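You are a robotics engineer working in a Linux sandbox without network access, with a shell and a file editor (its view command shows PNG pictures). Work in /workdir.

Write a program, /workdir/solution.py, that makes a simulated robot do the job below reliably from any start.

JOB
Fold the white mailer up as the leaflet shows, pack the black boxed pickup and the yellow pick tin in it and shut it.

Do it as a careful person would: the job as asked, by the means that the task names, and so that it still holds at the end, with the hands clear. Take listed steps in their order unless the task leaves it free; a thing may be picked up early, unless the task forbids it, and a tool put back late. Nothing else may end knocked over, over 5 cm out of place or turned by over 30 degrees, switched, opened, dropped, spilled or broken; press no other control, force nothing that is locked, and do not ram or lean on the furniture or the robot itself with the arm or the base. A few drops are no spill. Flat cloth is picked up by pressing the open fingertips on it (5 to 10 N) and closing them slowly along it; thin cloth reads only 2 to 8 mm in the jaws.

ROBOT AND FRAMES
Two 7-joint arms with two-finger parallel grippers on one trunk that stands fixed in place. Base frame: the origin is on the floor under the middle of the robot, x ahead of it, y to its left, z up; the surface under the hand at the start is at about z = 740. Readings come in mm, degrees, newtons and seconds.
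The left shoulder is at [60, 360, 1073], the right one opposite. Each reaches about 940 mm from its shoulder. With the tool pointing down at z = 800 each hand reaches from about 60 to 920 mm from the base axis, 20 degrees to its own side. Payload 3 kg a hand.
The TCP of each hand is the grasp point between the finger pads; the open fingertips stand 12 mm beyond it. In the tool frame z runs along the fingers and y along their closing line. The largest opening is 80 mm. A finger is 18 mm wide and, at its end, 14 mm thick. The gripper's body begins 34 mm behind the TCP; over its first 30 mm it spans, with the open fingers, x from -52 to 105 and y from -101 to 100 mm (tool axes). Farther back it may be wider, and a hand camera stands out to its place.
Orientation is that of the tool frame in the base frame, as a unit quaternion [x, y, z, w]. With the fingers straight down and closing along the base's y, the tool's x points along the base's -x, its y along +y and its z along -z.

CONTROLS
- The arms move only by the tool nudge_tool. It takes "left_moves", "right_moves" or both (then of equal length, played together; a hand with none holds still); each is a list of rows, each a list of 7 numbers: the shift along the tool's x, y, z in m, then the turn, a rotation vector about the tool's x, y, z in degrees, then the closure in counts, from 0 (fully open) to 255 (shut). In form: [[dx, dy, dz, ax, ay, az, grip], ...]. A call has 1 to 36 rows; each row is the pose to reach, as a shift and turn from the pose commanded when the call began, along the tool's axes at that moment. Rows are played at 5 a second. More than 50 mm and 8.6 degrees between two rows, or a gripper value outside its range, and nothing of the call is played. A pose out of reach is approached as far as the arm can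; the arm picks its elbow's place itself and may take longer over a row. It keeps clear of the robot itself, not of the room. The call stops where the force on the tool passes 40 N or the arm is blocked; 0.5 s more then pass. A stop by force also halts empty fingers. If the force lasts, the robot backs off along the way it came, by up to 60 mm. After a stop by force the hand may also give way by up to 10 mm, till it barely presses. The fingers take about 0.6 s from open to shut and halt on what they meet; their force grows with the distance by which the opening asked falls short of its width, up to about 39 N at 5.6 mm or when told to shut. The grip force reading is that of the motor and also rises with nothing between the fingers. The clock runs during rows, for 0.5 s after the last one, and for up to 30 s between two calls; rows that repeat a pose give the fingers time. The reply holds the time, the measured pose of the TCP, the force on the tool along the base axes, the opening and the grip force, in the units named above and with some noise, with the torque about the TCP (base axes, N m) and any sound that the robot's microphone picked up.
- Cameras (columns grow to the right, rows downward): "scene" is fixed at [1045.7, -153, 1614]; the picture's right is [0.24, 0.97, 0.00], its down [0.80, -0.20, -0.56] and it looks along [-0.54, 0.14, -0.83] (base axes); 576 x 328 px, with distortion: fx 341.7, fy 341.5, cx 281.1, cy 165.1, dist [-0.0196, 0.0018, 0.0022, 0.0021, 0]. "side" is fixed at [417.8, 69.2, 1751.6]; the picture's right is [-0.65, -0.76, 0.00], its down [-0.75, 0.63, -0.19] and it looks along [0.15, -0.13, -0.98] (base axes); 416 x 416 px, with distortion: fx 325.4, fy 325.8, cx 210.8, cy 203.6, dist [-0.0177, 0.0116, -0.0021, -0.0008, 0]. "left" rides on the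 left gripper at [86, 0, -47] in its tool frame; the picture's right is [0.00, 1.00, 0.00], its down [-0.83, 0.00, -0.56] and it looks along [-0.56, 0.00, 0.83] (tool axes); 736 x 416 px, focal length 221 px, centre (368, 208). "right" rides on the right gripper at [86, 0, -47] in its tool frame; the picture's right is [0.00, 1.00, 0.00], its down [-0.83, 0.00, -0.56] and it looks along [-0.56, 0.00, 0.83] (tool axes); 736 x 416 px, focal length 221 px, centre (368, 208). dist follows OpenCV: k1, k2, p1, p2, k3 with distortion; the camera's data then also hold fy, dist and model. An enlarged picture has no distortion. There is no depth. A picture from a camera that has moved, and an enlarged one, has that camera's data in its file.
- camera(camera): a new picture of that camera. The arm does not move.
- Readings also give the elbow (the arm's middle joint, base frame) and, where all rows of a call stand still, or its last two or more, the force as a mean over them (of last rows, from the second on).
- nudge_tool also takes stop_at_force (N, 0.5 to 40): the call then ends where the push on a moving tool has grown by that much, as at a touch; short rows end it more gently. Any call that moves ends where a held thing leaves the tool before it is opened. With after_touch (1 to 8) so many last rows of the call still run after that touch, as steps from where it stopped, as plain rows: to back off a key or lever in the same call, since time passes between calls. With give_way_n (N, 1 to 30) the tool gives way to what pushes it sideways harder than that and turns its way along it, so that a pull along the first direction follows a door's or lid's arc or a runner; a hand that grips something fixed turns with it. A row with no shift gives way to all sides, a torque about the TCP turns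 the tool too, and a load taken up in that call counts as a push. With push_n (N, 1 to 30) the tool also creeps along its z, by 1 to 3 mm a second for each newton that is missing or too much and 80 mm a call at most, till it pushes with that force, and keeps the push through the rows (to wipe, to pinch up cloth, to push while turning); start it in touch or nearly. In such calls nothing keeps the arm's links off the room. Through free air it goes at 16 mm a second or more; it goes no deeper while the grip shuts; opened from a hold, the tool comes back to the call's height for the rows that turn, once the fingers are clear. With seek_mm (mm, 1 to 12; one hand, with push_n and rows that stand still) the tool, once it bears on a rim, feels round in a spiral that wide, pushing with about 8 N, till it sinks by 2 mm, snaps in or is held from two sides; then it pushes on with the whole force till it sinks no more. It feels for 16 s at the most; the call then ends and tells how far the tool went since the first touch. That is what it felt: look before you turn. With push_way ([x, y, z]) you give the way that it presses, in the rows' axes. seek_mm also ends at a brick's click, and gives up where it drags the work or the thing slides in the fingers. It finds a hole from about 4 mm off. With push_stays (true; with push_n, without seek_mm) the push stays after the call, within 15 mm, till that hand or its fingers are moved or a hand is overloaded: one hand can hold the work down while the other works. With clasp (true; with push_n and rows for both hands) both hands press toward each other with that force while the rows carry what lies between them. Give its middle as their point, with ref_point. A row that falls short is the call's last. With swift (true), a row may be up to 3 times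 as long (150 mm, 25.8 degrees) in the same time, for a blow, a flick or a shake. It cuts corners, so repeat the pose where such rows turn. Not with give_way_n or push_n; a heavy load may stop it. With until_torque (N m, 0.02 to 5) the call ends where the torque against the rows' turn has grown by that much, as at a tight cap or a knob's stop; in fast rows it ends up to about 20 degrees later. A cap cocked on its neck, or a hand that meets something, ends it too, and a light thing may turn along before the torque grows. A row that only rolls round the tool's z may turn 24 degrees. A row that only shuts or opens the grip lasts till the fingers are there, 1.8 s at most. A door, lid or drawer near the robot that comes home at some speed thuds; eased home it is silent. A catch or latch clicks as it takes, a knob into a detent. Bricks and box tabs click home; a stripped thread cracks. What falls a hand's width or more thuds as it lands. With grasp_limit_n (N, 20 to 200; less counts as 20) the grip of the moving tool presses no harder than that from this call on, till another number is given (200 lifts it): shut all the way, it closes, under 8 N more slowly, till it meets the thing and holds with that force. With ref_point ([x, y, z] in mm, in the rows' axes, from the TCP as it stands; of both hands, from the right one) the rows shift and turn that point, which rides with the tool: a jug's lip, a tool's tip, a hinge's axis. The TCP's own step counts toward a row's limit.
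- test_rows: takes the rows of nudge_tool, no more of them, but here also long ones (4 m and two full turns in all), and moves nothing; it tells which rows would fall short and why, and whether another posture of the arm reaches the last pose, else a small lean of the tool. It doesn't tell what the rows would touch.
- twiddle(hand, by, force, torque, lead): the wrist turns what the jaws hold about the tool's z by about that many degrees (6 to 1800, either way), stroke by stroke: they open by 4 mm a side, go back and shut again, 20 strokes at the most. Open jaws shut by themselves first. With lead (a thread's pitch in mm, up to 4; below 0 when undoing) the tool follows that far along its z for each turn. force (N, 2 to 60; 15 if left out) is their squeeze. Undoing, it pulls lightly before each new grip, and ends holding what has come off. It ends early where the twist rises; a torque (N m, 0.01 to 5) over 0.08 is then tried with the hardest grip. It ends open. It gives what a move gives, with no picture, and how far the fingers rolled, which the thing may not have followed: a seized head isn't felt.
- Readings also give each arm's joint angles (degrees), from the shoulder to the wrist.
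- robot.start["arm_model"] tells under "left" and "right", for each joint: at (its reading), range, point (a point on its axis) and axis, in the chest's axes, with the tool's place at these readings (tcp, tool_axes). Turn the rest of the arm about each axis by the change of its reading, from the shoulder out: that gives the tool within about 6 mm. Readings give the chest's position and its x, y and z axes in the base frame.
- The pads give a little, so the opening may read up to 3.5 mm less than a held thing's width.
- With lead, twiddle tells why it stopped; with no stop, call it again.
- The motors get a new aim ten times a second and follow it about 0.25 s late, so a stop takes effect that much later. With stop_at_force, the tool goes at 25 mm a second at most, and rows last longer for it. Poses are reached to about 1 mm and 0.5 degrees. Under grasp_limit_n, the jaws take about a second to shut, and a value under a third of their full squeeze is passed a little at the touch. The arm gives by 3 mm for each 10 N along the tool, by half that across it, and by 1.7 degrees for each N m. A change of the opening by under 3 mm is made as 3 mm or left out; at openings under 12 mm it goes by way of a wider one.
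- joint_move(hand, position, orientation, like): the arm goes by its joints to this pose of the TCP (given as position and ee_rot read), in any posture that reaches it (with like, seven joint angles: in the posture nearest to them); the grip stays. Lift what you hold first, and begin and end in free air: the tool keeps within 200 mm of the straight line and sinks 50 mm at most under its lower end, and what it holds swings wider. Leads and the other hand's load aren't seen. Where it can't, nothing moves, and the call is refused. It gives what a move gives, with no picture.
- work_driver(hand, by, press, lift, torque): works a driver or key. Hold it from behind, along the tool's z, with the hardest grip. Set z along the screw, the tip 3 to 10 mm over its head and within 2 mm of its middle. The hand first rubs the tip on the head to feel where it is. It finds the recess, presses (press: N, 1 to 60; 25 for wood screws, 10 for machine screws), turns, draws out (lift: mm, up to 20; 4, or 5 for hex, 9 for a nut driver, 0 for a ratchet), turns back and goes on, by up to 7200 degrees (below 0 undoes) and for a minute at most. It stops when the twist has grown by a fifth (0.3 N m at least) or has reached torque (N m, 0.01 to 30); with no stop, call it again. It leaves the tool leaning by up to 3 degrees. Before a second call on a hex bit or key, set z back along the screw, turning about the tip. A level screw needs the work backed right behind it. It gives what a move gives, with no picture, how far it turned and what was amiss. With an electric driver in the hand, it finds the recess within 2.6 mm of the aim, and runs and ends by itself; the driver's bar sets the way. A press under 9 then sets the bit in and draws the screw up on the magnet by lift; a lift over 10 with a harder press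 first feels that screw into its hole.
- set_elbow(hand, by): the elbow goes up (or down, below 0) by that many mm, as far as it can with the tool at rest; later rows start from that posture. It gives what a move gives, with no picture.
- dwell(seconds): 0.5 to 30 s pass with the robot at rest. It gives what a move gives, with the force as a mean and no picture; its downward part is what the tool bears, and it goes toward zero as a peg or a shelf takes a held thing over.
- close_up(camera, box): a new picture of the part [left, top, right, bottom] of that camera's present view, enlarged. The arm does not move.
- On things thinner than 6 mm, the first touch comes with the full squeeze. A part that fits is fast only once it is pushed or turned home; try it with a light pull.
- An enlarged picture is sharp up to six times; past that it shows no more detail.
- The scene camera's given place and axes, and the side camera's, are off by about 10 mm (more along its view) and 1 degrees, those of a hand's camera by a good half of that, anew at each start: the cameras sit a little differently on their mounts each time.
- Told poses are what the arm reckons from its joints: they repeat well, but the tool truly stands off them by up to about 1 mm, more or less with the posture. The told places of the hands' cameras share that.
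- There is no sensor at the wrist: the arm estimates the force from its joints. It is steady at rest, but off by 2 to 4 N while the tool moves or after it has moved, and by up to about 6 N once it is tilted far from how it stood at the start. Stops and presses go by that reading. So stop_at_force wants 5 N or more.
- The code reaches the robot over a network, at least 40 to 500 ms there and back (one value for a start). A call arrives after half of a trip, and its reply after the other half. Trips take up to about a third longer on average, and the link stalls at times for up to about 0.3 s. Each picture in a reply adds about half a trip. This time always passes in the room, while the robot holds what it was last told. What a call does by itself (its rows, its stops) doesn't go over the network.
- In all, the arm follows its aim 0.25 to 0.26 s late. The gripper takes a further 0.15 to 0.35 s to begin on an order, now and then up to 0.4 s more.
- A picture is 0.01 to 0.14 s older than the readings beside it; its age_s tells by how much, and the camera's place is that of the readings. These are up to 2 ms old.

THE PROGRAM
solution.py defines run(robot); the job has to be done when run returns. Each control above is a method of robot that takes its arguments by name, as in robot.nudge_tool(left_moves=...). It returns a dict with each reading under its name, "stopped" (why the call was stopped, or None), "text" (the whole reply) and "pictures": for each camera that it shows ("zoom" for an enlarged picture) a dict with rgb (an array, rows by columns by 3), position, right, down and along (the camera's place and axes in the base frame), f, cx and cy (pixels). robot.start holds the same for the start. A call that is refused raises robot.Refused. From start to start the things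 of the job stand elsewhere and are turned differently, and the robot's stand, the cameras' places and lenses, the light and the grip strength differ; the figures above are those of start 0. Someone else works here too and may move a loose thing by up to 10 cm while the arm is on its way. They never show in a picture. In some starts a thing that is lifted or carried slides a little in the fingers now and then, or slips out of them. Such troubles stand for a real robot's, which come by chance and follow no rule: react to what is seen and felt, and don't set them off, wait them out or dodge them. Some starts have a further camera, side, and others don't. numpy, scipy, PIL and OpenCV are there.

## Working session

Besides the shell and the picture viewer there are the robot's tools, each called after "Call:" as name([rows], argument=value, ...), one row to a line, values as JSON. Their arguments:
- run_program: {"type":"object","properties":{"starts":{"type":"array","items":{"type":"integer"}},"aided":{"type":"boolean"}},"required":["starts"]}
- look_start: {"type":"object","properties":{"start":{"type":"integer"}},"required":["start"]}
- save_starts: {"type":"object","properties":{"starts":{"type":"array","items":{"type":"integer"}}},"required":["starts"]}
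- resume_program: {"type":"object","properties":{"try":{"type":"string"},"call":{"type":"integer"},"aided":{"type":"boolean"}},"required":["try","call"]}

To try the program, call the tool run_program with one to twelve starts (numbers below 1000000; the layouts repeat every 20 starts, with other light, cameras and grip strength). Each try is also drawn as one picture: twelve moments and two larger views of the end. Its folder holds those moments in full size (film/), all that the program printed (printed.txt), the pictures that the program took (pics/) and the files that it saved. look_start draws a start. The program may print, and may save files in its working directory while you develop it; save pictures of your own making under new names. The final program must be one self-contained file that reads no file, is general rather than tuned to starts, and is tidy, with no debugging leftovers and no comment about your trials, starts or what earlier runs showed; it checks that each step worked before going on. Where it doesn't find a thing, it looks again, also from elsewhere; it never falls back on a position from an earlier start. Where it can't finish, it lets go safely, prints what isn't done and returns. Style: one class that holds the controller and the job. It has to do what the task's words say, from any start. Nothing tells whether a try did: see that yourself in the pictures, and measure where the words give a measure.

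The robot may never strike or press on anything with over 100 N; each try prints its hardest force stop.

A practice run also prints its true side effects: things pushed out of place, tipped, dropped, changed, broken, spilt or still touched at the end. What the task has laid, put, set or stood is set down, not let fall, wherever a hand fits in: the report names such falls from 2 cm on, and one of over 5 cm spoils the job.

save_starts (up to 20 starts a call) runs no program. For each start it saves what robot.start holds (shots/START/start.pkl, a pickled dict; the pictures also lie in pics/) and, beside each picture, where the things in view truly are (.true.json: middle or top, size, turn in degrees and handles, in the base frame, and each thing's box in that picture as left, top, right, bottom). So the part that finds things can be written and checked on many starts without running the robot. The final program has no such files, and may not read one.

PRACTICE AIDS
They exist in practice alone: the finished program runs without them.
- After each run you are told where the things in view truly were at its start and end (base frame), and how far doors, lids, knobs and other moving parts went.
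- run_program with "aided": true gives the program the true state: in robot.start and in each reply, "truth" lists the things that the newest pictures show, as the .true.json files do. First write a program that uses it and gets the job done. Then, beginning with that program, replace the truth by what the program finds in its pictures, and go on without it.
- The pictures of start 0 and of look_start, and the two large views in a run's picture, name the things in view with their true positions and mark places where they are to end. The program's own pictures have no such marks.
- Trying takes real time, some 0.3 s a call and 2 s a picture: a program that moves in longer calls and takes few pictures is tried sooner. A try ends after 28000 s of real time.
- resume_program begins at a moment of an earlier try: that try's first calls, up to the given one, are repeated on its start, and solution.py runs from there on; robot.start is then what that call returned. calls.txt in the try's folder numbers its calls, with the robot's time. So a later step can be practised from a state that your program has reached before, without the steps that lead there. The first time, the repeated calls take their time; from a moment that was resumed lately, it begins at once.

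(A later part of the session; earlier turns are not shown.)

Call:
run_program(starts=[140,142,144,146,148,149,151,152,155,157,158,159], aided=false)

```text
start 140: the program ran to its end; ended at 1419 s after 545 calls; force stops 0; side effects: none; picture: runs/123_start140/film.png
truly, at the start (base frame, mm): white mailer middle [512.0, 14.0, 741.0], turned -53.0 degrees; black boxed pickup middle [607.0, 293.0, 749.0], turned 22.0 degrees; white mailer inside top [516.0, 17.0, 743.0], turned -53.0 degrees; yellow pick tin middle [607.0, -341.0, 748.0], turned -54.0 degrees; white mailer left back ear middle [512.0, 151.0, 741.0], turned to 0.0 degrees (shut 90.0, open 0.0); white mailer left lid wing middle [584.0, 193.0, 741.0], turned to 0.0 degrees (shut 90.0, open 0.0); white mailer left wall top middle [421.0, 134.0, 741.0], turned to 0.0 degrees (shut 90.0, open 0.0); white mailer left outer wall middle [441.0, 108.0, 741.0], turned to -0.0 degrees (shut 90.0, open 0.0); white mailer left inner wall middle [401.0, 160.0, 741.0], turned to 0.0 degrees (shut 90.0, open 0.0); white mailer back wall middle [579.0, 65.0, 741.0], turned to -0.0 degrees (shut 90.0, open 0.0); white mailer lid middle [644.0, 115.0, 741.0], turned to -0.0 degrees (shut 90.0, open 0.0); white mailer left front ear middle [381.0, 51.0, 741.0], turned to -0.0 degrees (shut 90.0, open 0.0); white mailer tuck flap middle [706.0, 162.0, 741.0], turned to -0.0 degrees (shut 90.0, open 0.0); white mailer front wall middle [446.0, -36.0, 741.0], turned to 0.0 degrees (shut 90.0, open 0.0); white mailer right inner wall middle [624.0, -131.0, 741.0], turned to 0.0 degrees (shut 90.0, open 0.0); white mailer right lid wing middle [704.0, 37.0, 741.0], turned to 0.0 degrees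 (shut 90.0, open 0.0)
truly, at the end (base frame, mm): white mailer middle [450.0, -32.0, 741.0], turned -92.0 degrees; black boxed pickup middle [448.0, -4.0, 752.0], turned -2.0 degrees; white mailer inside top [454.0, -32.0, 743.0], turned -92.0 degrees; yellow pick tin middle [445.0, -63.0, 751.0], turned -11.0 degrees; white mailer left wall top middle [452.0, 54.0, 801.0], turned to 87.6 degrees (shut 90.0, open 0.0); white mailer right wall top middle [447.0, -117.0, 801.0], turned to 87.7 degrees (shut 90.0, open 0.0); white mailer left lid wing middle [453.0, 46.0, 777.0], turned to 89.0 degrees (shut 90.0, open 0.0); white mailer left outer wall middle [452.0, 57.0, 771.0], turned to 89.5 degrees (shut 90.0, open 0.0); white mailer left front ear middle [421.0, 54.0, 770.0], turned to 89.5 degrees (shut 90.0, open 0.0); white mailer right lid wing middle [448.0, -109.0, 777.0], turned to 89.0 degrees (shut 90.0, open 0.0); white mailer right outer wall middle [447.0, -120.0, 771.0], turned to 89.5 degrees (shut 90.0, open 0.0); white mailer right back ear middle [477.0, -117.0, 769.0], turned to 89.5 degrees (shut 90.0, open 0.0); white mailer left inner wall middle [452.0, 50.0, 772.0], turned to 91.7 degrees (shut 90.0, open 0.0); white mailer right inner wall middle [448.0, -113.0, 772.0], turned to 91.6 degrees (shut 90.0, open 0.0); white mailer left back ear middle [482.0, 53.0, 769.0], turned to 89.5 degrees (shut 90.0, open 0.0); white mailer right front ear middle [417.0, -116.0, 770.0], turned to 89.5 degrees (shut 90.0, open 0.0)
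truly, parts that move: white mailer left back ear turns from 90 (shut) to 0 (open) degrees: 0 at the start, -19.4 to 143.1 on the way, 89.5 at the end; white mailer left lid wing turns from 90 (shut) to 0 (open) degrees: 0 at the start, 0 to 146.4 on the way, 89 at the end; white mailer left wall top turns from 90 (shut) to 0 (open) degrees: 0 at the start, -5.6 to 89 on the way, 87.6 at the end; white mailer left outer wall turns from 90 (shut) to 0 (open) degrees: -0 at the start, -2.1 to 90.6 on the way, 89.5 at the end; white mailer left inner wall turns from 90 (shut) to 0 (open) degrees: 0 at the start, 0 to 134.6 on the way, 91.7 at the end; white mailer back wall turns from 90 (shut) to 0 (open) degrees: -0 at the start, -0 to 144.7 on the way, 91.3 at the end; white mailer lid turns from 90 (shut) to 0 (open) degrees: -0 at the start, -0.1 to 91.3 on the way, 91.3 at the end; white mailer left front ear turns from 90 (shut) to 0 (open) degrees: -0 at the start, -23.8 to 149.9 on the way, 89.5 at the end

start 142: the program ran to its end; ended at 1488 s after 557 calls; force stops 0; side effects: none; picture: runs/123_start142/film.png
truly, at the start (base frame, mm): white mailer middle [485.0, -51.0, 741.0], turned -118.0 degrees; black boxed pickup middle [504.0, 280.0, 749.0], turned 91.0 degrees; white mailer inside top [488.0, -53.0, 743.0], turned -118.0 degrees; yellow pick tin middle [509.0, -360.0, 748.0], turned -89.0 degrees; white mailer left inner wall middle [571.0, 110.0, 741.0], turned to 0.0 degrees (shut 90.0, open 0.0); white mailer right lid wing middle [584.0, -217.0, 741.0], turned to 0.0 degrees (shut 90.0, open 0.0); white mailer left wall top middle [556.0, 82.0, 741.0], turned to 0.0 degrees (shut 90.0, open 0.0); white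 mailer left outer wall middle [540.0, 53.0, 741.0], turned to -0.0 degrees (shut 90.0, open 0.0); white mailer right back ear middle [506.0, -186.0, 741.0], turned to 0.0 degrees (shut 90.0, open 0.0); white mailer left back ear middle [608.0, 6.0, 741.0], turned to 0.0 degrees (shut 90.0, open 0.0); white mailer tuck flap middle [699.0, -166.0, 741.0], turned to -0.0 degrees (shut 90.0, open 0.0); white mailer lid middle [630.0, -130.0, 741.0], turned to -0.0 degrees (shut 90.0, open 0.0); white mailer left front ear middle [463.0, 83.0, 741.0], turned to -0.0 degrees (shut 90.0, open 0.0); white mailer left lid wing middle [677.0, -43.0, 741.0], turned to 0.0 degrees (shut 90.0, open 0.0); white mailer back wall middle [558.0, -91.0, 741.0], turned to -0.0 degrees (shut 90.0, open 0.0); white mailer right inner wall middle [398.0, -213.0, 741.0], turned to 0.0 degrees (shut 90.0, open 0.0)
truly, at the end (base frame, mm): white mailer middle [449.0, -46.0, 741.0], turned -94.0 degrees; black boxed pickup middle [453.0, -19.0, 752.0], turned 175.0 degrees; white mailer inside top [453.0, -46.0, 743.0], turned -94.0 degrees; yellow pick tin middle [445.0, -76.0, 751.0], turned -90.0 degrees; white mailer left wall top middle [456.0, 39.0, 801.0], turned to 88.1 degrees (shut 90.0, open 0.0); white mailer right wall top middle [443.0, -131.0, 801.0], turned to 87.8 degrees (shut 90.0, open 0.0); white mailer left front ear middle [425.0, 41.0, 770.0], turned to 89.5 degrees (shut 90.0, open 0.0); white mailer left lid wing middle [456.0, 31.0, 777.0], turned to 89.0 degrees (shut 90.0, open 0.0); white mailer left outer wall middle [456.0, 42.0, 771.0], turned to 89.5 degrees (shut 90.0, open 0.0); white mailer right lid wing middle [444.0, -123.0, 777.0], turned to 89.0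 degrees (shut 90.0, open 0.0); white mailer right back ear middle [473.0, -133.0, 769.0], turned to 89.5 degrees (shut 90.0, open 0.0); white mailer left inner wall middle [456.0, 35.0, 772.0], turned to 91.2 degrees (shut 90.0, open 0.0); white mailer right outer wall middle [443.0, -134.0, 771.0], turned to 89.5 degrees (shut 90.0, open 0.0); white mailer right inner wall middle [443.0, -127.0, 772.0], turned to 91.5 degrees (shut 90.0, open 0.0); white mailer left back ear middle [485.0, 36.0, 769.0], turned to 89.5 degrees (shut 90.0, open 0.0); white mailer right front ear middle [412.0, -129.0, 770.0], turned to 89.5 degrees (shut 90.0, open 0.0)
truly, parts that move: white mailer left inner wall turns from 90 (shut) to 0 (open) degrees: 0 at the start, 0 to 136.1 on the way, 91.2 at the end; white mailer right lid wing turns from 90 (shut) to 0 (open) degrees: 0 at the start, 0 to 149.3 on the way, 89 at the end; white mailer left wall top turns from 90 (shut) to 0 (open) degrees: 0 at the start, -5.6 to 89.5 on the way, 88.1 at the end; white mailer left outer wall turns from 90 (shut) to 0 (open) degrees: -0 at the start, -2.1 to 90.6 on the way, 89.5 at the end; white mailer right back ear turns from 90 (shut) to 0 (open) degrees: 0 at the start, -24.1 to 141.8 on the way, 89.5 at the end; white mailer left back ear turns from 90 (shut) to 0 (open) degrees: 0 at the start, -24.1 to 143.1 on the way, 89.5 at the end; white mailer tuck flap turns from 90 (shut) to 0 (open) degrees: -0 at the start, -0 to 132.4 on the way, 88.3 at the end; white mailer lid turns from 90 (shut) to 0 (open) degrees: -0 at the start, -1.5 to 91.3 on the way, 91.3 at the end
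Interrupted: the pickup is not held well

start 144: the program ran to its end; ended at 1612 s after 585 calls; force stops 0; side effects: none; picture: runs/123_start144/film.png
truly, at the start (base frame, mm): white mailer middle [379.0, 7.0, 741.0], turned -36.0 degrees; black boxed pickup middle [352.0, 351.0, 749.0], turned 10.0 degrees; white mailer inside top [381.0, 10.0, 743.0], turned -36.0 degrees; yellow pick tin middle [411.0, -299.0, 748.0], turned -122.0 degrees; mailer leaflet middle [739.0, -20.0, 873.0], turned -97.0 degrees; white mailer right inner wall middle [527.0, -101.0, 741.0], turned to 0.0 degrees (shut 90.0, open 0.0); white mailer tuck flap middle [522.0, 204.0, 741.0], turned to -0.0 degrees (shut 90.0, open 0.0); green t-shirt middle [866.0, -347.0, 774.0], its own corners (two of the hem, then the upper outer ends) [[797.0, -347.0, 742.0], [854.0, -348.0, 741.0], [894.0, -441.0, 741.0], [807.0, -265.0, 745.0]], the middle of its top edge [957.0, -353.0, 741.0], 21% lying open; white mailer right wall top middle [501.0, -82.0, 741.0], turned to 0.0 degrees (shut 90.0, open 0.0); white mailer right outer wall middle [474.0, -63.0, 741.0], turned to -0.0 degrees (shut 90.0, open 0.0); white mailer right front ear middle [418.0, -124.0, 741.0], turned to -0.0 degrees (shut 90.0, open 0.0); white mailer lid middle [476.0, 141.0, 741.0], turned to -0.0 degrees (shut 90.0, open 0.0); white mailer right lid wing middle [556.0, 83.0, 741.0], turned to 0.0 degrees (shut 90.0, open 0.0); white mailer right back ear middle [515.0, 9.0, 741.0], turned to 0.0 degrees (shut 90.0, open 0.0); white mailer left lid wing middle [397.0, 199.0, 741.0], turned to 0.0 degrees (shut 90.0, open 0.0); napkin middle [882.0, 412.0, 758.0], its own corners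 [[906.0, 521.0, 741.0], [862.0, 439.0, 742.0], [846.0, 280.0, 741.0], [934.0, 388.0, 741.0]], 26% lying open
truly, at the end (base frame, mm): white mailer middle [418.0, -1.0, 741.0], turned -92.0 degrees; black boxed pickup middle [417.0, 28.0, 752.0], turned 178.0 degrees; white mailer inside top [422.0, -1.0, 743.0], turned -92.0 degrees; yellow pick tin middle [408.0, -33.0, 751.0], turned -124.0 degrees; white mailer left wall top middle [420.0, 84.0, 801.0], turned to 87.7 degrees (shut 90.0, open 0.0); white mailer right wall top middle [416.0, -86.0, 801.0], turned to 87.7 degrees (shut 90.0, open 0.0); white mailer left lid wing middle [421.0, 76.0, 777.0], turned to 89.0 degrees (shut 90.0, open 0.0); white mailer left outer wall middle [421.0, 87.0, 771.0], turned to 89.5 degrees (shut 90.0, open 0.0); white mailer left front ear middle [390.0, 85.0, 770.0], turned to 89.5 degrees (shut 90.0, open 0.0); white mailer right lid wing middle [417.0, -78.0, 777.0], turned to 89.0 degrees (shut 90.0, open 0.0); white mailer right outer wall middle [416.0, -90.0, 771.0], turned to 89.5 degrees (shut 90.0, open 0.0); white mailer right back ear middle [446.0, -87.0, 769.0], turned to 89.5 degrees (shut 90.0, open 0.0); white mailer left inner wall middle [420.0, 80.0, 772.0], turned to 91.6 degrees (shut 90.0, open 0.0); white mailer right inner wall middle [416.0, -82.0, 772.0], turned to 91.6 degrees (shut 90.0, open 0.0); white mailer left back ear middle [450.0, 83.0, 769.0], turned to 89.5 degrees (shut 90.0, open 0.0); white mailer right front ear middle [385.0, -85.0, 770.0], turned to 89.5 degrees (shut 90.0, open 0.0)
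truly, parts that move: white mailer right inner wall turns from 90 (shut) to 0 (open) degrees: 0 at the start, 0 to 135.7 on the way, 91.6 at the end; white mailer tuck flap turns from 90 (shut) to 0 (open) degrees: -0 at the start, -0 to 131.2 on the way, 88.3 at the end; white mailer right wall top turns from 90 (shut) to 0 (open) degrees: 0 at the start, -5.3 to 89 on the way, 87.7 at the end; white mailer right outer wall turns from 90 (shut) to 0 (open) degrees: -0 at the start, -1.9 to 90.6 on the way, 89.5 at the end; white mailer right front ear turns from 90 (shut) to 0 (open) degrees: -0 at the start, -24.3 to 148.3 on the way, 89.5 at the end; white mailer lid turns from 90 (shut) to 0 (open) degrees: -0 at the start, -2.2 to 91.3 on the way, 91.3 at the end; white mailer right lid wing turns from 90 (shut) to 0 (open) degrees: 0 at the start, 0 to 150.6 on the way, 89 at the end; white mailer right back ear turns from 90 (shut) to 0 (open) degrees: 0 at the start, -24.2 to 142.3 on the way, 89.5 at the end
Interrupted: a pose was out of reach

start 146: the program ran to its end; ended at 1502 s after 558 calls; force stops 0; side effects: none; picture: runs/123_start146/film.png
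truly, at the start (base frame, mm): white mailer middle [446.0, -60.0, 741.0], turned -70.0 degrees; black boxed pickup middle [505.0, 352.0, 749.0], turned -18.0 degrees; white mailer inside top [450.0, -59.0, 743.0], turned -70.0 degrees; yellow pick tin middle [467.0, -352.0, 748.0], turned -100.0 degrees; white mailer right inner wall middle [510.0, -232.0, 741.0], turned to 0.0 degrees (shut 90.0, open 0.0); white mailer right wall top middle [498.0, -202.0, 741.0], turned to 0.0 degrees (shut 90.0, open 0.0); white mailer right outer wall middle [487.0, -171.0, 741.0], turned to -0.0 degrees (shut 90.0, open 0.0); white mailer right front ear middle [407.0, -191.0, 741.0], turned to -0.0 degrees (shut 90.0, open 0.0); white mailer right back ear middle [561.0, -134.0, 741.0], turned to 0.0 degrees (shut 90.0, open 0.0); white mailer left lid wing middle [568.0, 89.0, 741.0], turned to 0.0 degrees (shut 90.0, open 0.0); white mailer front wall middle [368.0, -89.0, 741.0], turned to 0.0 degrees (shut 90.0, open 0.0); white mailer left back ear middle [486.0, 70.0, 741.0], turned to 0.0 degrees (shut 90.0, open 0.0); white mailer right lid wing middle [636.0, -96.0, 741.0], turned to 0.0 degrees (shut 90.0, open 0.0); white mailer tuck flap middle [675.0, 24.0, 741.0], turned to -0.0 degrees (shut 90.0, open 0.0); white mailer back wall middle [525.0, -31.0, 741.0], turned to -0.0 degrees (shut 90.0, open 0.0); white mailer lid middle [602.0, -3.0, 741.0], turned to -0.0 degrees (shut 90.0, open 0.0)
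truly, at the end (base frame, mm): white mailer middle [445.0, -20.0, 741.0], turned -88.0 degrees; black boxed pickup middle [447.0, 9.0, 752.0], turned 1.0 degrees; white mailer inside top [449.0, -20.0, 743.0], turned -88.0 degrees; yellow pick tin middle [442.0, -48.0, 751.0], turned -97.0 degrees; white mailer left wall top middle [442.0, 65.0, 801.0], turned to 87.4 degrees (shut 90.0, open 0.0); white mailer right wall top middle [448.0, -105.0, 801.0], turned to 87.9 degrees (shut 90.0, open 0.0); white mailer left lid wing middle [443.0, 57.0, 777.0], turned to 89.0 degrees (shut 90.0, open 0.0); white mailer left outer wall middle [442.0, 69.0, 771.0], turned to 89.5 degrees (shut 90.0, open 0.0); white mailer right lid wing middle [448.0, -97.0, 777.0], turned to 89.0 degrees (shut 90.0, open 0.0); white mailer left front ear middle [412.0, 64.0, 770.0], turned to 89.5 degrees (shut 90.0, open 0.0); white mailer left inner wall middle [442.0, 61.0, 772.0], turned to 91.9 degrees (shut 90.0, open 0.0); white mailer right outer wall middle [448.0, -108.0, 771.0], turned to 89.5 degrees (shut 90.0, open 0.0); white mailer right back ear middle [477.0, -104.0, 769.0], turned to 89.5 degrees (shut 90.0, open 0.0); white mailer right inner wall middle [448.0, -101.0, 772.0], turned to 91.4 degrees (shut 90.0, open 0.0); white mailer left back ear middle [472.0, 66.0, 769.0], turned to 89.5 degrees (shut 90.0, open 0.0); white mailer right front ear middle [417.0, -106.0, 770.0], turned to 89.5 degrees (shut 90.0, open 0.0)
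truly, parts that move: white mailer right inner wall turns from 90 (shut) to 0 (open) degrees: 0 at the start, 0 to 134.5 on the way, 91.4 at the end; white mailer right wall top turns from 90 (shut) to 0 (open) degrees: 0 at the start, -5.6 to 89.3 on the way, 87.9 at the end; white mailer right outer wall turns from 90 (shut) to 0 (open) degrees: -0 at the start, -2.1 to 90.6 on the way, 89.5 at the end; white mailer right front ear turns from 90 (shut) to 0 (open) degrees: -0 at the start, -25.2 to 147.8 on the way, 89.5 at the end; white mailer right back ear turns from 90 (shut) to 0 (open) degrees: 0 at the start, -22.4 to 143.5 on the way, 89.5 at the end; white mailer left lid wing turns from 90 (shut) to 0 (open) degrees: 0 at the start, 0 to 146.7 on the way, 89 at the end; white mailer front wall turns from 90 (shut) to 0 (open) degrees: 0 at the start, 0 to 147.1 on the way, 89.3 at the end; white mailer left back ear turns from 90 (shut) to 0 (open) degrees: 0 at the start, -22.4 to 141.8 on the way, 89.5 at the end
Interrupted: the pickup is not held well

start 148: the program ran to its end; ended at 1418 s after 543 calls; force stops 0; side effects: none; picture: runs/123_start148/film.png
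truly, at the start (base frame, mm): white mailer middle [393.0, -78.0, 741.0], turned -94.0 degrees; black boxed pickup middle [467.0, 215.0, 749.0], turned 5.0 degrees; white mailer inside top [397.0, -78.0, 743.0], turned -94.0 degrees; yellow pick tin middle [498.0, -447.0, 748.0], turned -68.0 degrees; white mailer left lid wing middle [565.0, 9.0, 741.0], turned to 0.0 degrees (shut 90.0, open 0.0); white mailer left back ear middle [482.0, 25.0, 741.0], turned to 0.0 degrees (shut 90.0, open 0.0); white mailer right lid wing middle [552.0, -188.0, 741.0], turned to 0.0 degrees (shut 90.0, open 0.0); white mailer right back ear middle [467.0, -192.0, 741.0], turned to 0.0 degrees (shut 90.0, open 0.0); white mailer right inner wall middle [380.0, -261.0, 741.0], turned to 0.0 degrees (shut 90.0, open 0.0); white mailer left inner wall middle [405.0, 105.0, 741.0], turned to 0.0 degrees (shut 90.0, open 0.0); white mailer right wall top middle [382.0, -229.0, 741.0], turned to 0.0 degrees (shut 90.0, open 0.0); white mailer left wall top middle [403.0, 73.0, 741.0], turned to 0.0 degrees (shut 90.0, open 0.0); white mailer right outer wall middle [385.0, -196.0, 741.0], turned to -0.0 degrees (shut 90.0, open 0.0); white mailer left outer wall middle [401.0, 40.0, 741.0], turned to -0.0 degrees (shut 90.0, open 0.0); white mailer tuck flap middle [636.0, -94.0, 741.0], turned to -0.0 degrees (shut 90.0, open 0.0); white mailer lid middle [558.0, -89.0, 741.0], turned to -0.0 degrees (shut 90.0, open 0.0)
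truly, at the end (base frame, mm): white mailer middle [444.0, -84.0, 741.0], turned -89.0 degrees; black boxed pickup middle [444.0, -57.0, 752.0], turned 2.0 degrees; white mailer inside top [448.0, -84.0, 743.0], turned -89.0 degrees; yellow pick tin middle [440.0, -113.0, 751.0], turned -22.0 degrees; white mailer left wall top middle [442.0, 1.0, 801.0], turned to 87.7 degrees (shut 90.0, open 0.0); white mailer right wall top middle [445.0, -169.0, 801.0], turned to 87.9 degrees (shut 90.0, open 0.0); white mailer left lid wing middle [443.0, -7.0, 777.0], turned to 89.0 degrees (shut 90.0, open 0.0); white mailer left outer wall middle [442.0, 4.0, 771.0], turned to 89.5 degrees (shut 90.0, open 0.0); white mailer right lid wing middle [446.0, -161.0, 777.0], turned to 89.0 degrees (shut 90.0, open 0.0); white mailer left front ear middle [411.0, 0.0, 770.0], turned to 89.5 degrees (shut 90.0, open 0.0); white mailer left inner wall middle [442.0, -3.0, 772.0], turned to 91.6 degrees (shut 90.0, open 0.0); white mailer right outer wall middle [445.0, -173.0, 771.0], turned to 89.5 degrees (shut 90.0, open 0.0); white mailer right back ear middle [475.0, -169.0, 769.0], turned to 89.5 degrees (shut 90.0, open 0.0); white mailer right inner wall middle [445.0, -166.0, 772.0], turned to 91.4 degrees (shut 90.0, open 0.0); white mailer left back ear middle [472.0, 2.0, 769.0], turned to 89.5 degrees (shut 90.0, open 0.0); white mailer right front ear middle [414.0, -170.0, 770.0], turned to 89.5 degrees (shut 90.0, open 0.0)
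truly, parts that move: white mailer left lid wing turns from 90 (shut) to 0 (open) degrees: 0 at the start, 0 to 150.4 on the way, 89 at the end; white mailer left back ear turns from 90 (shut) to 0 (open) degrees: 0 at the start, -25.6 to 143.9 on the way, 89.5 at the end; white mailer right lid wing turns from 90 (shut) to 0 (open) degrees: 0 at the start, 0 to 147.7 on the way, 89 at the end; white mailer right back ear turns from 90 (shut) to 0 (open) degrees: 0 at the start, -25.6 to 143.2 on the way, 89.5 at the end; white mailer right inner wall turns from 90 (shut) to 0 (open) degrees: 0 at the start, 0 to 135 on the way, 91.4 at the end; white mailer left inner wall turns from 90 (shut) to 0 (open) degrees: 0 at the start, 0 to 136 on the way, 91.6 at the end; white mailer right wall top turns from 90 (shut) to 0 (open) degrees: 0 at the start, -5.6 to 89.2 on the way, 87.9 at the end; white mailer left wall top turns from 90 (shut) to 0 (open) degrees: 0 at the start, -5.6 to 89 on the way, 87.7 at the end

start 149: the program ran to its end; ended at 1528 s after 598 calls; force stops 0; side effects: none; picture: runs/123_start149/film.png
truly, at the start (base frame, mm): white mailer middle [553.0, 79.0, 741.0], turned -104.0 degrees; black boxed pickup middle [640.0, 369.0, 749.0], turned 36.0 degrees; white mailer inside top [557.0, 78.0, 743.0], turned -104.0 degrees; yellow pick tin middle [644.0, -305.0, 748.0], turned -75.0 degrees; white mailer right inner wall middle [508.0, -98.0, 741.0], turned to 0.0 degrees (shut 90.0, open 0.0); white mailer left front ear middle [500.0, 205.0, 741.0], turned to -0.0 degrees (shut 90.0, open 0.0); white mailer right wall top middle [516.0, -67.0, 741.0], turned to 0.0 degrees (shut 90.0, open 0.0); white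 mailer right back ear middle [606.0, -46.0, 741.0], turned to 0.0 degrees (shut 90.0, open 0.0); white mailer right outer wall middle [524.0, -35.0, 741.0], turned to -0.0 degrees (shut 90.0, open 0.0); white mailer left inner wall middle [597.0, 257.0, 741.0], turned to 0.0 degrees (shut 90.0, open 0.0); white mailer left wall top middle [589.0, 226.0, 741.0], turned to 0.0 degrees (shut 90.0, open 0.0); white mailer right lid wing middle [690.0, -57.0, 741.0], turned to 0.0 degrees (shut 90.0, open 0.0); white mailer left outer wall middle [581.0, 194.0, 741.0], turned to -0.0 degrees (shut 90.0, open 0.0); white mailer right front ear middle [447.0, -6.0, 741.0], turned to -0.0 degrees (shut 90.0, open 0.0); white mailer front wall middle [472.0, 99.0, 741.0], turned to 0.0 degrees (shut 90.0, open 0.0); white mailer back wall middle [634.0, 59.0, 741.0], turned to -0.0 degrees (shut 90.0, open 0.0)
truly, at the end (base frame, mm): white mailer middle [491.0, -27.0, 741.0], turned -90.0 degrees; black boxed pickup middle [493.0, 2.0, 752.0], turned 0.0 degrees; white mailer inside top [495.0, -27.0, 743.0], turned -90.0 degrees; yellow pick tin middle [485.0, -53.0, 751.0], turned -75.0 degrees; white mailer left wall top middle [490.0, 58.0, 801.0], turned to 87.8 degrees (shut 90.0, open 0.0); white mailer right wall top middle [491.0, -112.0, 801.0], turned to 87.9 degrees (shut 90.0, open 0.0); white mailer left lid wing middle [491.0, 50.0, 777.0], turned to 89.0 degrees (shut 90.0, open 0.0); white mailer left outer wall middle [490.0, 62.0, 771.0], turned to 89.5 degrees (shut 90.0, open 0.0); white mailer left front ear middle [460.0, 58.0, 770.0], turned to 89.5 degrees (shut 90.0, open 0.0); white mailer right lid wing middle [492.0, -104.0, 777.0], turned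 to 89.0 degrees (shut 90.0, open 0.0); white mailer left inner wall middle [490.0, 54.0, 772.0], turned to 91.5 degrees (shut 90.0, open 0.0); white mailer right outer wall middle [491.0, -116.0, 771.0], turned to 89.5 degrees (shut 90.0, open 0.0); white mailer right back ear middle [521.0, -112.0, 769.0], turned to 89.5 degrees (shut 90.0, open 0.0); white mailer right inner wall middle [491.0, -108.0, 772.0], turned to 91.4 degrees (shut 90.0, open 0.0); white mailer left back ear middle [520.0, 58.0, 769.0], turned to 89.5 degrees (shut 90.0, open 0.0); white mailer right front ear middle [460.0, -112.0, 770.0], turned to 89.5 degrees (shut 90.0, open 0.0)
truly, parts that move: white mailer right inner wall turns from 90 (shut) to 0 (open) degrees: 0 at the start, 0 to 134.3 on the way, 91.4 at the end; white mailer left front ear turns from 90 (shut) to 0 (open) degrees: -0 at the start, -27.8 to 149.7 on the way, 89.5 at the end; white mailer right wall top turns from 90 (shut) to 0 (open) degrees: 0 at the start, -5.7 to 89.2 on the way, 87.9 at the end; white mailer right back ear turns from 90 (shut) to 0 (open) degrees: 0 at the start, -23 to 143.1 on the way, 89.5 at the end; white mailer right outer wall turns from 90 (shut) to 0 (open) degrees: -0 at the start, -2.2 to 90.6 on the way, 89.5 at the end; white mailer left inner wall turns from 90 (shut) to 0 (open) degrees: 0 at the start, 0 to 136.4 on the way, 91.5 at the end; white mailer left wall top turns from 90 (shut) to 0 (open) degrees: 0 at the start, -4.9 to 89.1 on the way, 87.8 at the end; white mailer right lid wing turns from 90 (shut) to 0 (open) degrees: 0 at the start, 0 to 148.5 on the way, 89 at the end

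start 151: the program ran to its end; ended at 1477 s after 524 calls; force stops 0; side effects: none; picture: runs/123_start151/film.png
truly, at the start (base frame, mm): white mailer middle [396.0, -24.0, 741.0], turned -103.0 degrees; black boxed pickup middle [451.0, 261.0, 749.0], turned 96.0 degrees; white mailer inside top [400.0, -25.0, 743.0], turned -103.0 degrees; yellow pick tin middle [401.0, -395.0, 748.0], turned -78.0 degrees; white mailer left inner wall middle [437.0, 154.0, 741.0], turned to 0.0 degrees (shut 90.0, open 0.0); white mailer left wall top middle [430.0, 122.0, 741.0], turned to 0.0 degrees (shut 90.0, open 0.0); white mailer left outer wall middle [422.0, 90.0, 741.0], turned to -0.0 degrees (shut 90.0, open 0.0); white mailer left back ear middle [500.0, 63.0, 741.0], turned to 0.0 degrees (shut 90.0, open 0.0); white mailer left lid wing middle [580.0, 34.0, 741.0], turned to 0.0 degrees (shut 90.0, open 0.0); white mailer left front ear middle [340.0, 100.0, 741.0], turned to -0.0 degrees (shut 90.0, open 0.0); white mailer right lid wing middle [535.0, -158.0, 741.0], turned to 0.0 degrees (shut 90.0, open 0.0); white mailer right back ear middle [451.0, -149.0, 741.0], turned to 0.0 degrees (shut 90.0, open 0.0); white mailer back wall middle [477.0, -43.0, 741.0], turned to -0.0 degrees (shut 90.0, open 0.0); white mailer right inner wall middle [355.0, -203.0, 741.0], turned to 0.0 degrees (shut 90.0, open 0.0); white mailer lid middle [557.0, -62.0, 741.0], turned to -0.0 degrees (shut 90.0, open 0.0); white mailer right wall top middle [362.0, -171.0, 741.0], turned to 0.0 degrees (shut 90.0, open 0.0)
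truly, at the end (base frame, mm): white mailer middle [451.0, -60.0, 741.0], turned -91.0 degrees; black boxed pickup middle [457.0, -29.0, 752.0], turned 179.0 degrees; white mailer inside top [455.0, -61.0, 743.0], turned -91.0 degrees; yellow pick tin middle [448.0, -86.0, 751.0], turned 146.0 degrees; white mailer left wall top middle [453.0, 25.0, 801.0], turned to 87.6 degrees (shut 90.0, open 0.0); white mailer right wall top middle [450.0, -146.0, 801.0], turned to 87.9 degrees (shut 90.0, open 0.0); white mailer left lid wing middle [453.0, 17.0, 777.0], turned to 89.0 degrees (shut 90.0, open 0.0); white mailer right lid wing middle [451.0, -138.0, 777.0], turned to 89.0 degrees (shut 90.0, open 0.0); white mailer left outer wall middle [453.0, 28.0, 771.0], turned to 89.5 degrees (shut 90.0, open 0.0); white mailer right outer wall middle [450.0, -149.0, 771.0], turned to 89.5 degrees (shut 90.0, open 0.0); white mailer left front ear middle [422.0, 25.0, 770.0], turned to 89.5 degrees (shut 90.0, open 0.0); white mailer right back ear middle [480.0, -146.0, 769.0], turned to 89.5 degrees (shut 90.0, open 0.0); white mailer left inner wall middle [453.0, 21.0, 772.0], turned to 91.7 degrees (shut 90.0, open 0.0); white mailer right inner wall middle [450.0, -142.0, 772.0], turned to 91.4 degrees (shut 90.0, open 0.0); white mailer left back ear middle [482.0, 24.0, 769.0], turned to 89.5 degrees (shut 90.0, open 0.0); white mailer right front ear middle [419.0, -145.0, 770.0], turned to 89.5 degrees (shut 90.0, open 0.0)
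truly, parts that move: white mailer left inner wall turns from 90 (shut) to 0 (open) degrees: 0 at the start, 0 to 134.1 on the way, 91.7 at the end; white mailer left wall top turns from 90 (shut) to 0 (open) degrees: 0 at the start, -5.6 to 89 on the way, 87.6 at the end; white mailer left outer wall turns from 90 (shut) to 0 (open) degrees: -0 at the start, -2.2 to 90.6 on the way, 89.5 at the end; white mailer left back ear turns from 90 (shut) to 0 (open) degrees: 0 at the start, -22.2 to 141.2 on the way, 89.5 at the end; white mailer left lid wing turns from 90 (shut) to 0 (open) degrees: 0 at the start, 0 to 147.9 on the way, 89 at the end; white mailer left front ear turns from 90 (shut) to 0 (open) degrees: -0 at the start, -26.5 to 148.5 on the way, 89.5 at the end; white mailer right lid wing turns from 90 (shut) to 0 (open) degrees: 0 at the start, 0 to 150.3 on the way, 89 at the end; white mailer right back ear turns from 90 (shut) to 0 (open) degrees: 0 at the start, -22.2 to 143.7 on the way, 89.5 at the end

start 152: the program ran to its end; ended at 1441 s after 529 calls; force stops 0; side effects: none; picture: runs/123_start152/film.png
truly, at the start (base frame, mm): white mailer middle [326.0, -136.0, 741.0], turned -96.0 degrees; black boxed pickup middle [449.0, 160.0, 749.0], turned -12.0 degrees; white mailer inside top [330.0, -136.0, 743.0], turned -96.0 degrees; yellow pick tin middle [430.0, -504.0, 748.0], turned -117.0 degrees; white mailer right inner wall middle [309.0, -318.0, 741.0], turned to 0.0 degrees (shut 90.0, open 0.0); white mailer left lid wing middle [501.0, -54.0, 741.0], turned to 0.0 degrees (shut 90.0, open 0.0); white mailer right wall top middle [312.0, -286.0, 741.0], turned to 0.0 degrees (shut 90.0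, open 0.0); white mailer right back ear middle [398.0, -252.0, 741.0], turned to 0.0 degrees (shut 90.0, open 0.0); white mailer left back ear middle [418.0, -36.0, 741.0], turned to 0.0 degrees (shut 90.0, open 0.0); white mailer right outer wall middle [315.0, -253.0, 741.0], turned to -0.0 degrees (shut 90.0, open 0.0); white mailer right lid wing middle [482.0, -250.0, 741.0], turned to 0.0 degrees (shut 90.0, open 0.0); white mailer lid middle [491.0, -152.0, 741.0], turned to -0.0 degrees (shut 90.0, open 0.0); white mailer back wall middle [409.0, -144.0, 741.0], turned to -0.0 degrees (shut 90.0, open 0.0); white mailer left outer wall middle [338.0, -19.0, 741.0], turned to -0.0 degrees (shut 90.0, open 0.0); white mailer left wall top middle [341.0, 14.0, 741.0], turned to 0.0 degrees (shut 90.0, open 0.0); white mailer left inner wall middle [344.0, 46.0, 741.0], turned to 0.0 degrees (shut 90.0, open 0.0)
truly, at the end (base frame, mm): white mailer middle [450.0, -153.0, 741.0], turned -92.0 degrees; black boxed pickup middle [452.0, -124.0, 752.0], turned -3.0 degrees; white mailer inside top [454.0, -153.0, 743.0], turned -92.0 degrees; yellow pick tin middle [446.0, -179.0, 751.0], turned -74.0 degrees; white mailer left wall top middle [453.0, -67.0, 801.0], turned to 87.4 degrees (shut 90.0, open 0.0); white mailer right wall top middle [446.0, -238.0, 801.0], turned to 87.9 degrees (shut 90.0, open 0.0); white mailer left lid wing middle [453.0, -75.0, 777.0], turned to 89.0 degrees (shut 90.0, open 0.0); white mailer left outer wall middle [453.0, -64.0, 771.0], turned to 89.5 degrees (shut 90.0, open 0.0); white mailer left front ear middle [422.0, -66.0, 770.0], turned to 89.5 degrees (shut 90.0, open 0.0); white mailer left inner wall middle [453.0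, -71.0, 772.0], turned to 91.9 degrees (shut 90.0, open 0.0); white mailer right lid wing middle [447.0, -230.0, 777.0], turned to 89.0 degrees (shut 90.0, open 0.0); white mailer right back ear middle [476.0, -239.0, 769.0], turned to 89.5 degrees (shut 90.0, open 0.0); white mailer right outer wall middle [446.0, -241.0, 771.0], turned to 89.5 degrees (shut 90.0, open 0.0); white mailer right inner wall middle [446.0, -234.0, 772.0], turned to 91.4 degrees (shut 90.0, open 0.0); white mailer left back ear middle [482.0, -69.0, 769.0], turned to 89.5 degrees (shut 90.0, open 0.0); white mailer right front ear middle [416.0, -237.0, 770.0], turned to 89.5 degrees (shut 90.0, open 0.0)
truly, parts that move: white mailer right inner wall turns from 90 (shut) to 0 (open) degrees: 0 at the start, 0 to 134.6 on the way, 91.4 at the end; white mailer left lid wing turns from 90 (shut) to 0 (open) degrees: 0 at the start, 0 to 148.9 on the way, 89 at the end; white mailer right wall top turns from 90 (shut) to 0 (open) degrees: 0 at the start, -5.7 to 89.3 on the way, 87.9 at the end; white mailer right back ear turns from 90 (shut) to 0 (open) degrees: 0 at the start, -24.7 to 139.7 on the way, 89.5 at the end; white mailer left back ear turns from 90 (shut) to 0 (open) degrees: 0 at the start, -24.7 to 144.1 on the way, 89.5 at the end; white mailer right outer wall turns from 90 (shut) to 0 (open) degrees: -0 at the start, -2.2 to 90.6 on the way, 89.5 at the end; white mailer right lid wing turns from 90 (shut) to 0 (open) degrees: 0 at the start, 0 to 148.5 on the way, 89 at the end; white mailer lid turns from 90 (shut) to 0 (open) degrees: -0 at the start, -1.6 to 91.3 on the way, 91.3 at the end

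start 155: the program ran to its end; ended at 1577 s after 550 calls; force stops 0; side effects: none; picture: runs/123_start155/film.png
truly, at the start (base frame, mm): white mailer middle [457.0, 7.0, 741.0], turned -136.0 degrees; black boxed pickup middle [451.0, 298.0, 749.0], turned -88.0 degrees; white mailer inside top [460.0, 5.0, 743.0], turned -136.0 degrees; yellow pick tin middle [465.0, -324.0, 748.0], turned -96.0 degrees; white mailer right lid wing middle [501.0, -181.0, 741.0], turned to 0.0 degrees (shut 90.0, open 0.0); white mailer left inner wall middle [589.0, 134.0, 741.0], turned to 0.0 degrees (shut 90.0, open 0.0); white mailer tuck flap middle [626.0, -168.0, 741.0], turned to -0.0 degrees (shut 90.0, open 0.0); white mailer lid middle [571.0, -112.0, 741.0], turned to -0.0 degrees (shut 90.0, open 0.0); white mailer right back ear middle [435.0, -127.0, 741.0], turned to 0.0 degrees (shut 90.0, open 0.0); white mailer left wall top middle [566.0, 112.0, 741.0], turned to 0.0 degrees (shut 90.0, open 0.0); white mailer left front ear middle [478.0, 142.0, 741.0], turned to -0.0 degrees (shut 90.0, open 0.0); white mailer left outer wall middle [542.0, 89.0, 741.0], turned to -0.0 degrees (shut 90.0, open 0.0); white mailer back wall middle [515.0, -53.0, 741.0], turned to -0.0 degrees (shut 90.0, open 0.0); white mailer right outer wall middle [372.0, -74.0, 741.0], turned to -0.0 degrees (shut 90.0, open 0.0); white mailer right wall top middle [348.0, -97.0, 741.0], turned to 0.0 degrees (shut 90.0, open 0.0); white mailer left lid wing middle [643.0, -44.0, 741.0], turned to 0.0 degrees (shut 90.0, open 0.0)
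truly, at the end (base frame, mm): white mailer middle [437.0, -27.0, 741.0], turned -92.0 degrees; black boxed pickup middle [442.0, 0.0, 752.0], turned -3.0 degrees; white mailer inside top [441.0, -27.0, 743.0], turned -92.0 degrees; yellow pick tin middle [435.0, -58.0, 751.0], turned -144.0 degrees; white mailer left wall top middle [441.0, 58.0, 801.0], turned to 87.4 degrees (shut 90.0, open 0.0); white mailer right wall top middle [433.0, -112.0, 801.0], turned to 87.6 degrees (shut 90.0, open 0.0); white mailer left lid wing middle [441.0, 50.0, 777.0], turned to 89.1 degrees (shut 90.0, open 0.0); white mailer left outer wall middle [441.0, 61.0, 771.0], turned to 89.5 degrees (shut 90.0, open 0.0); white mailer left front ear middle [410.0, 59.0, 770.0], turned to 89.5 degrees (shut 90.0, open 0.0); white mailer left inner wall middle [440.0, 54.0, 772.0], turned to 91.9 degrees (shut 90.0, open 0.0); white mailer right back ear middle [463.0, -114.0, 769.0], turned to 89.5 degrees (shut 90.0, open 0.0); white mailer right lid wing middle [434.0, -105.0, 777.0], turned to 89.0 degrees (shut 90.0, open 0.0); white mailer right outer wall middle [433.0, -116.0, 771.0], turned to 89.5 degrees (shut 90.0, open 0.0); white mailer right inner wall middle [434.0, -109.0, 772.0], turned to 91.7 degrees (shut 90.0, open 0.0); white mailer left back ear middle [470.0, 56.0, 769.0], turned to 89.5 degrees (shut 90.0, open 0.0); white mailer right front ear middle [403.0, -111.0, 770.0], turned to 89.5 degrees (shut 90.0, open 0.0)
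truly, parts that move: white mailer right lid wing turns from 90 (shut) to 0 (open) degrees: 0 at the start, 0 to 149.1 on the way, 89 at the end; white mailer left inner wall turns from 90 (shut) to 0 (open) degrees: 0 at the start, 0 to 135.4 on the way, 91.9 at the end; white mailer tuck flap turns from 90 (shut) to 0 (open) degrees: -0 at the start, -0 to 144.7 on the way, 88.4 at the end; white mailer lid turns from 90 (shut) to 0 (open) degrees: -0 at the start, -1.4 to 91.2 on the way, 91.2 at the end; white mailer right back ear turns from 90 (shut) to 0 (open) degrees: 0 at the start, -24.2 to 142 on the way, 89.5 at the end; white mailer left wall top turns from 90 (shut) to 0 (open) degrees: 0 at the start, -5.4 to 88.8 on the way, 87.4 at the end; white mailer left front ear turns from 90 (shut) to 0 (open) degrees: -0 at the start, -26.8 to 148.3 on the way, 89.5 at the end; white mailer left outer wall turns from 90 (shut) to 0 (open) degrees: -0 at the start, -1.9 to 90.6 on the way, 89.5 at the end

start 157: the program ran to its end; ended at 1355 s after 520 calls; force stops 0; side effects: none; picture: runs/123_start157/film.png
truly, at the start (base frame, mm): white mailer middle [438.0, 10.0, 741.0], turned -70.0 degrees; black boxed pickup middle [510.0, 244.0, 749.0], turned 70.0 degrees; white mailer inside top [441.0, 11.0, 743.0], turned -70.0 degrees; yellow pick tin middle [519.0, -376.0, 748.0], turned -80.0 degrees; white mailer right inner wall middle [499.0, -163.0, 741.0], turned to 0.0 degrees (shut 90.0, open 0.0); white mailer right wall top middle [488.0, -132.0, 741.0], turned to 0.0 degrees (shut 90.0, open 0.0); white mailer right outer wall middle [477.0, -101.0, 741.0], turned to -0.0 degrees (shut 90.0, open 0.0);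 white mailer right front ear middle [396.0, -120.0, 741.0], turned to -0.0 degrees (shut 90.0, open 0.0); white mailer right back ear middle [551.0, -65.0, 741.0], turned to 0.0 degrees (shut 90.0, open 0.0); white mailer left lid wing middle [561.0, 158.0, 741.0], turned to 0.0 degrees (shut 90.0, open 0.0); white mailer left back ear middle [479.0, 140.0, 741.0], turned to 0.0 degrees (shut 90.0, open 0.0); white mailer lid middle [593.0, 65.0, 741.0], turned to -0.0 degrees (shut 90.0, open 0.0); white mailer back wall middle [516.0, 38.0, 741.0], turned to -0.0 degrees (shut 90.0, open 0.0); white mailer tuck flap middle [667.0, 91.0, 741.0], turned to -0.0 degrees (shut 90.0, open 0.0); white mailer right lid wing middle [627.0, -28.0, 741.0], turned to 0.0 degrees (shut 90.0, open 0.0); white mailer left outer wall middle [398.0, 121.0, 741.0], turned to -0.0 degrees (shut 90.0, open 0.0)
truly, at the end (base frame, mm): white mailer middle [463.0, -83.0, 741.0], turned -86.0 degrees; black boxed pickup middle [462.0, -53.0, 752.0], turned -175.0 degrees; white mailer inside top [467.0, -83.0, 743.0], turned -86.0 degrees; yellow pick tin middle [460.0, -111.0, 751.0], turned -75.0 degrees; white mailer left wall top middle [457.0, 2.0, 801.0], turned to 87.6 degrees (shut 90.0, open 0.0); white mailer right wall top middle [469.0, -168.0, 801.0], turned to 87.9 degrees (shut 90.0, open 0.0); white mailer right lid wing middle [469.0, -160.0, 777.0], turned to 89.0 degrees (shut 90.0, open 0.0); white mailer left lid wing middle [458.0, -6.0, 777.0], turned to 89.0 degrees (shut 90.0, open 0.0); white mailer left outer wall middle [456.0, 5.0, 771.0], turned to 89.5 degrees (shut 90.0, open 0.0); white mailer right outer wall middle [469.0, -172.0, 771.0], turned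 to 89.5 degrees (shut 90.0, open 0.0); white mailer right back ear middle [499.0, -166.0, 769.0], turned to 89.5 degrees (shut 90.0, open 0.0); white mailer left inner wall middle [457.0, -2.0, 772.0], turned to 91.7 degrees (shut 90.0, open 0.0); white mailer right inner wall middle [469.0, -164.0, 772.0], turned to 91.4 degrees (shut 90.0, open 0.0); white mailer left front ear middle [426.0, -1.0, 770.0], turned to 89.5 degrees (shut 90.0, open 0.0); white mailer left back ear middle [486.0, 4.0, 769.0], turned to 89.5 degrees (shut 90.0, open 0.0); white mailer right front ear middle [438.0, -170.0, 770.0], turned to 89.5 degrees (shut 90.0, open 0.0)
truly, parts that move: white mailer right inner wall turns from 90 (shut) to 0 (open) degrees: 0 at the start, 0 to 135.7 on the way, 91.4 at the end; white mailer right wall top turns from 90 (shut) to 0 (open) degrees: 0 at the start, -5.6 to 89.2 on the way, 87.9 at the end; white mailer right outer wall turns from 90 (shut) to 0 (open) degrees: -0 at the start, -2.1 to 90.6 on the way, 89.5 at the end; white mailer right front ear turns from 90 (shut) to 0 (open) degrees: -0 at the start, -18.5 to 148.8 on the way, 89.5 at the end; white mailer right back ear turns from 90 (shut) to 0 (open) degrees: 0 at the start, -22.9 to 142.8 on the way, 89.5 at the end; white mailer left lid wing turns from 90 (shut) to 0 (open) degrees: 0 at the start, 0 to 149.2 on the way, 89 at the end; white mailer left back ear turns from 90 (shut) to 0 (open) degrees: 0 at the start, -22.9 to 142.6 on the way, 89.5 at the end; white mailer lid turns from 90 (shut) to 0 (open) degrees: -0 at the start, -1.5 to 91.3 on the way, 91.3 at the end

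start 158: the program ran to its end; ended at 1497 s after 583 calls; force stops 1, the hardest at 43 N; side effects: none; picture: runs/123_start158/film.png
truly, at the start (base frame, mm): white mailer middle [327.0, -69.0, 741.0], turned -102.0 degrees; black boxed pickup middle [364.0, 270.0, 749.0], turned -23.0 degrees; white mailer inside top [331.0, -70.0, 743.0], turned -102.0 degrees; yellow pick tin middle [400.0, -388.0, 748.0], turned -109.0 degrees; white mailer left lid wing middle [510.0, -8.0, 741.0], turned to 0.0 degrees (shut 90.0, open 0.0); white mailer left back ear middle [431.0, 19.0, 741.0], turned to 0.0 degrees (shut 90.0, open 0.0); white mailer left inner wall middle [366.0, 109.0, 741.0], turned to 0.0 degrees (shut 90.0, open 0.0); white mailer left wall top middle [359.0, 78.0, 741.0], turned to 0.0 degrees (shut 90.0, open 0.0); white mailer left outer wall middle [352.0, 46.0, 741.0], turned to -0.0 degrees (shut 90.0, open 0.0); white mailer lid middle [489.0, -105.0, 741.0], turned to -0.0 degrees (shut 90.0, open 0.0); mailer leaflet middle [739.0, -80.0, 873.0], turned -84.0 degrees; white mailer back wall middle [409.0, -87.0, 741.0], turned to -0.0 degrees (shut 90.0, open 0.0); white mailer tuck flap middle [565.0, -121.0, 741.0], turned to -0.0 degrees (shut 90.0, open 0.0); white mailer right lid wing middle [468.0, -201.0, 741.0], turned to 0.0 degrees (shut 90.0, open 0.0); white mailer left front ear middle [270.0, 54.0, 741.0], turned to -0.0 degrees (shut 90.0, open 0.0); white mailer right back ear middle [384.0, -193.0, 741.0], turned to 0.0 degrees (shut 90.0, open 0.0)
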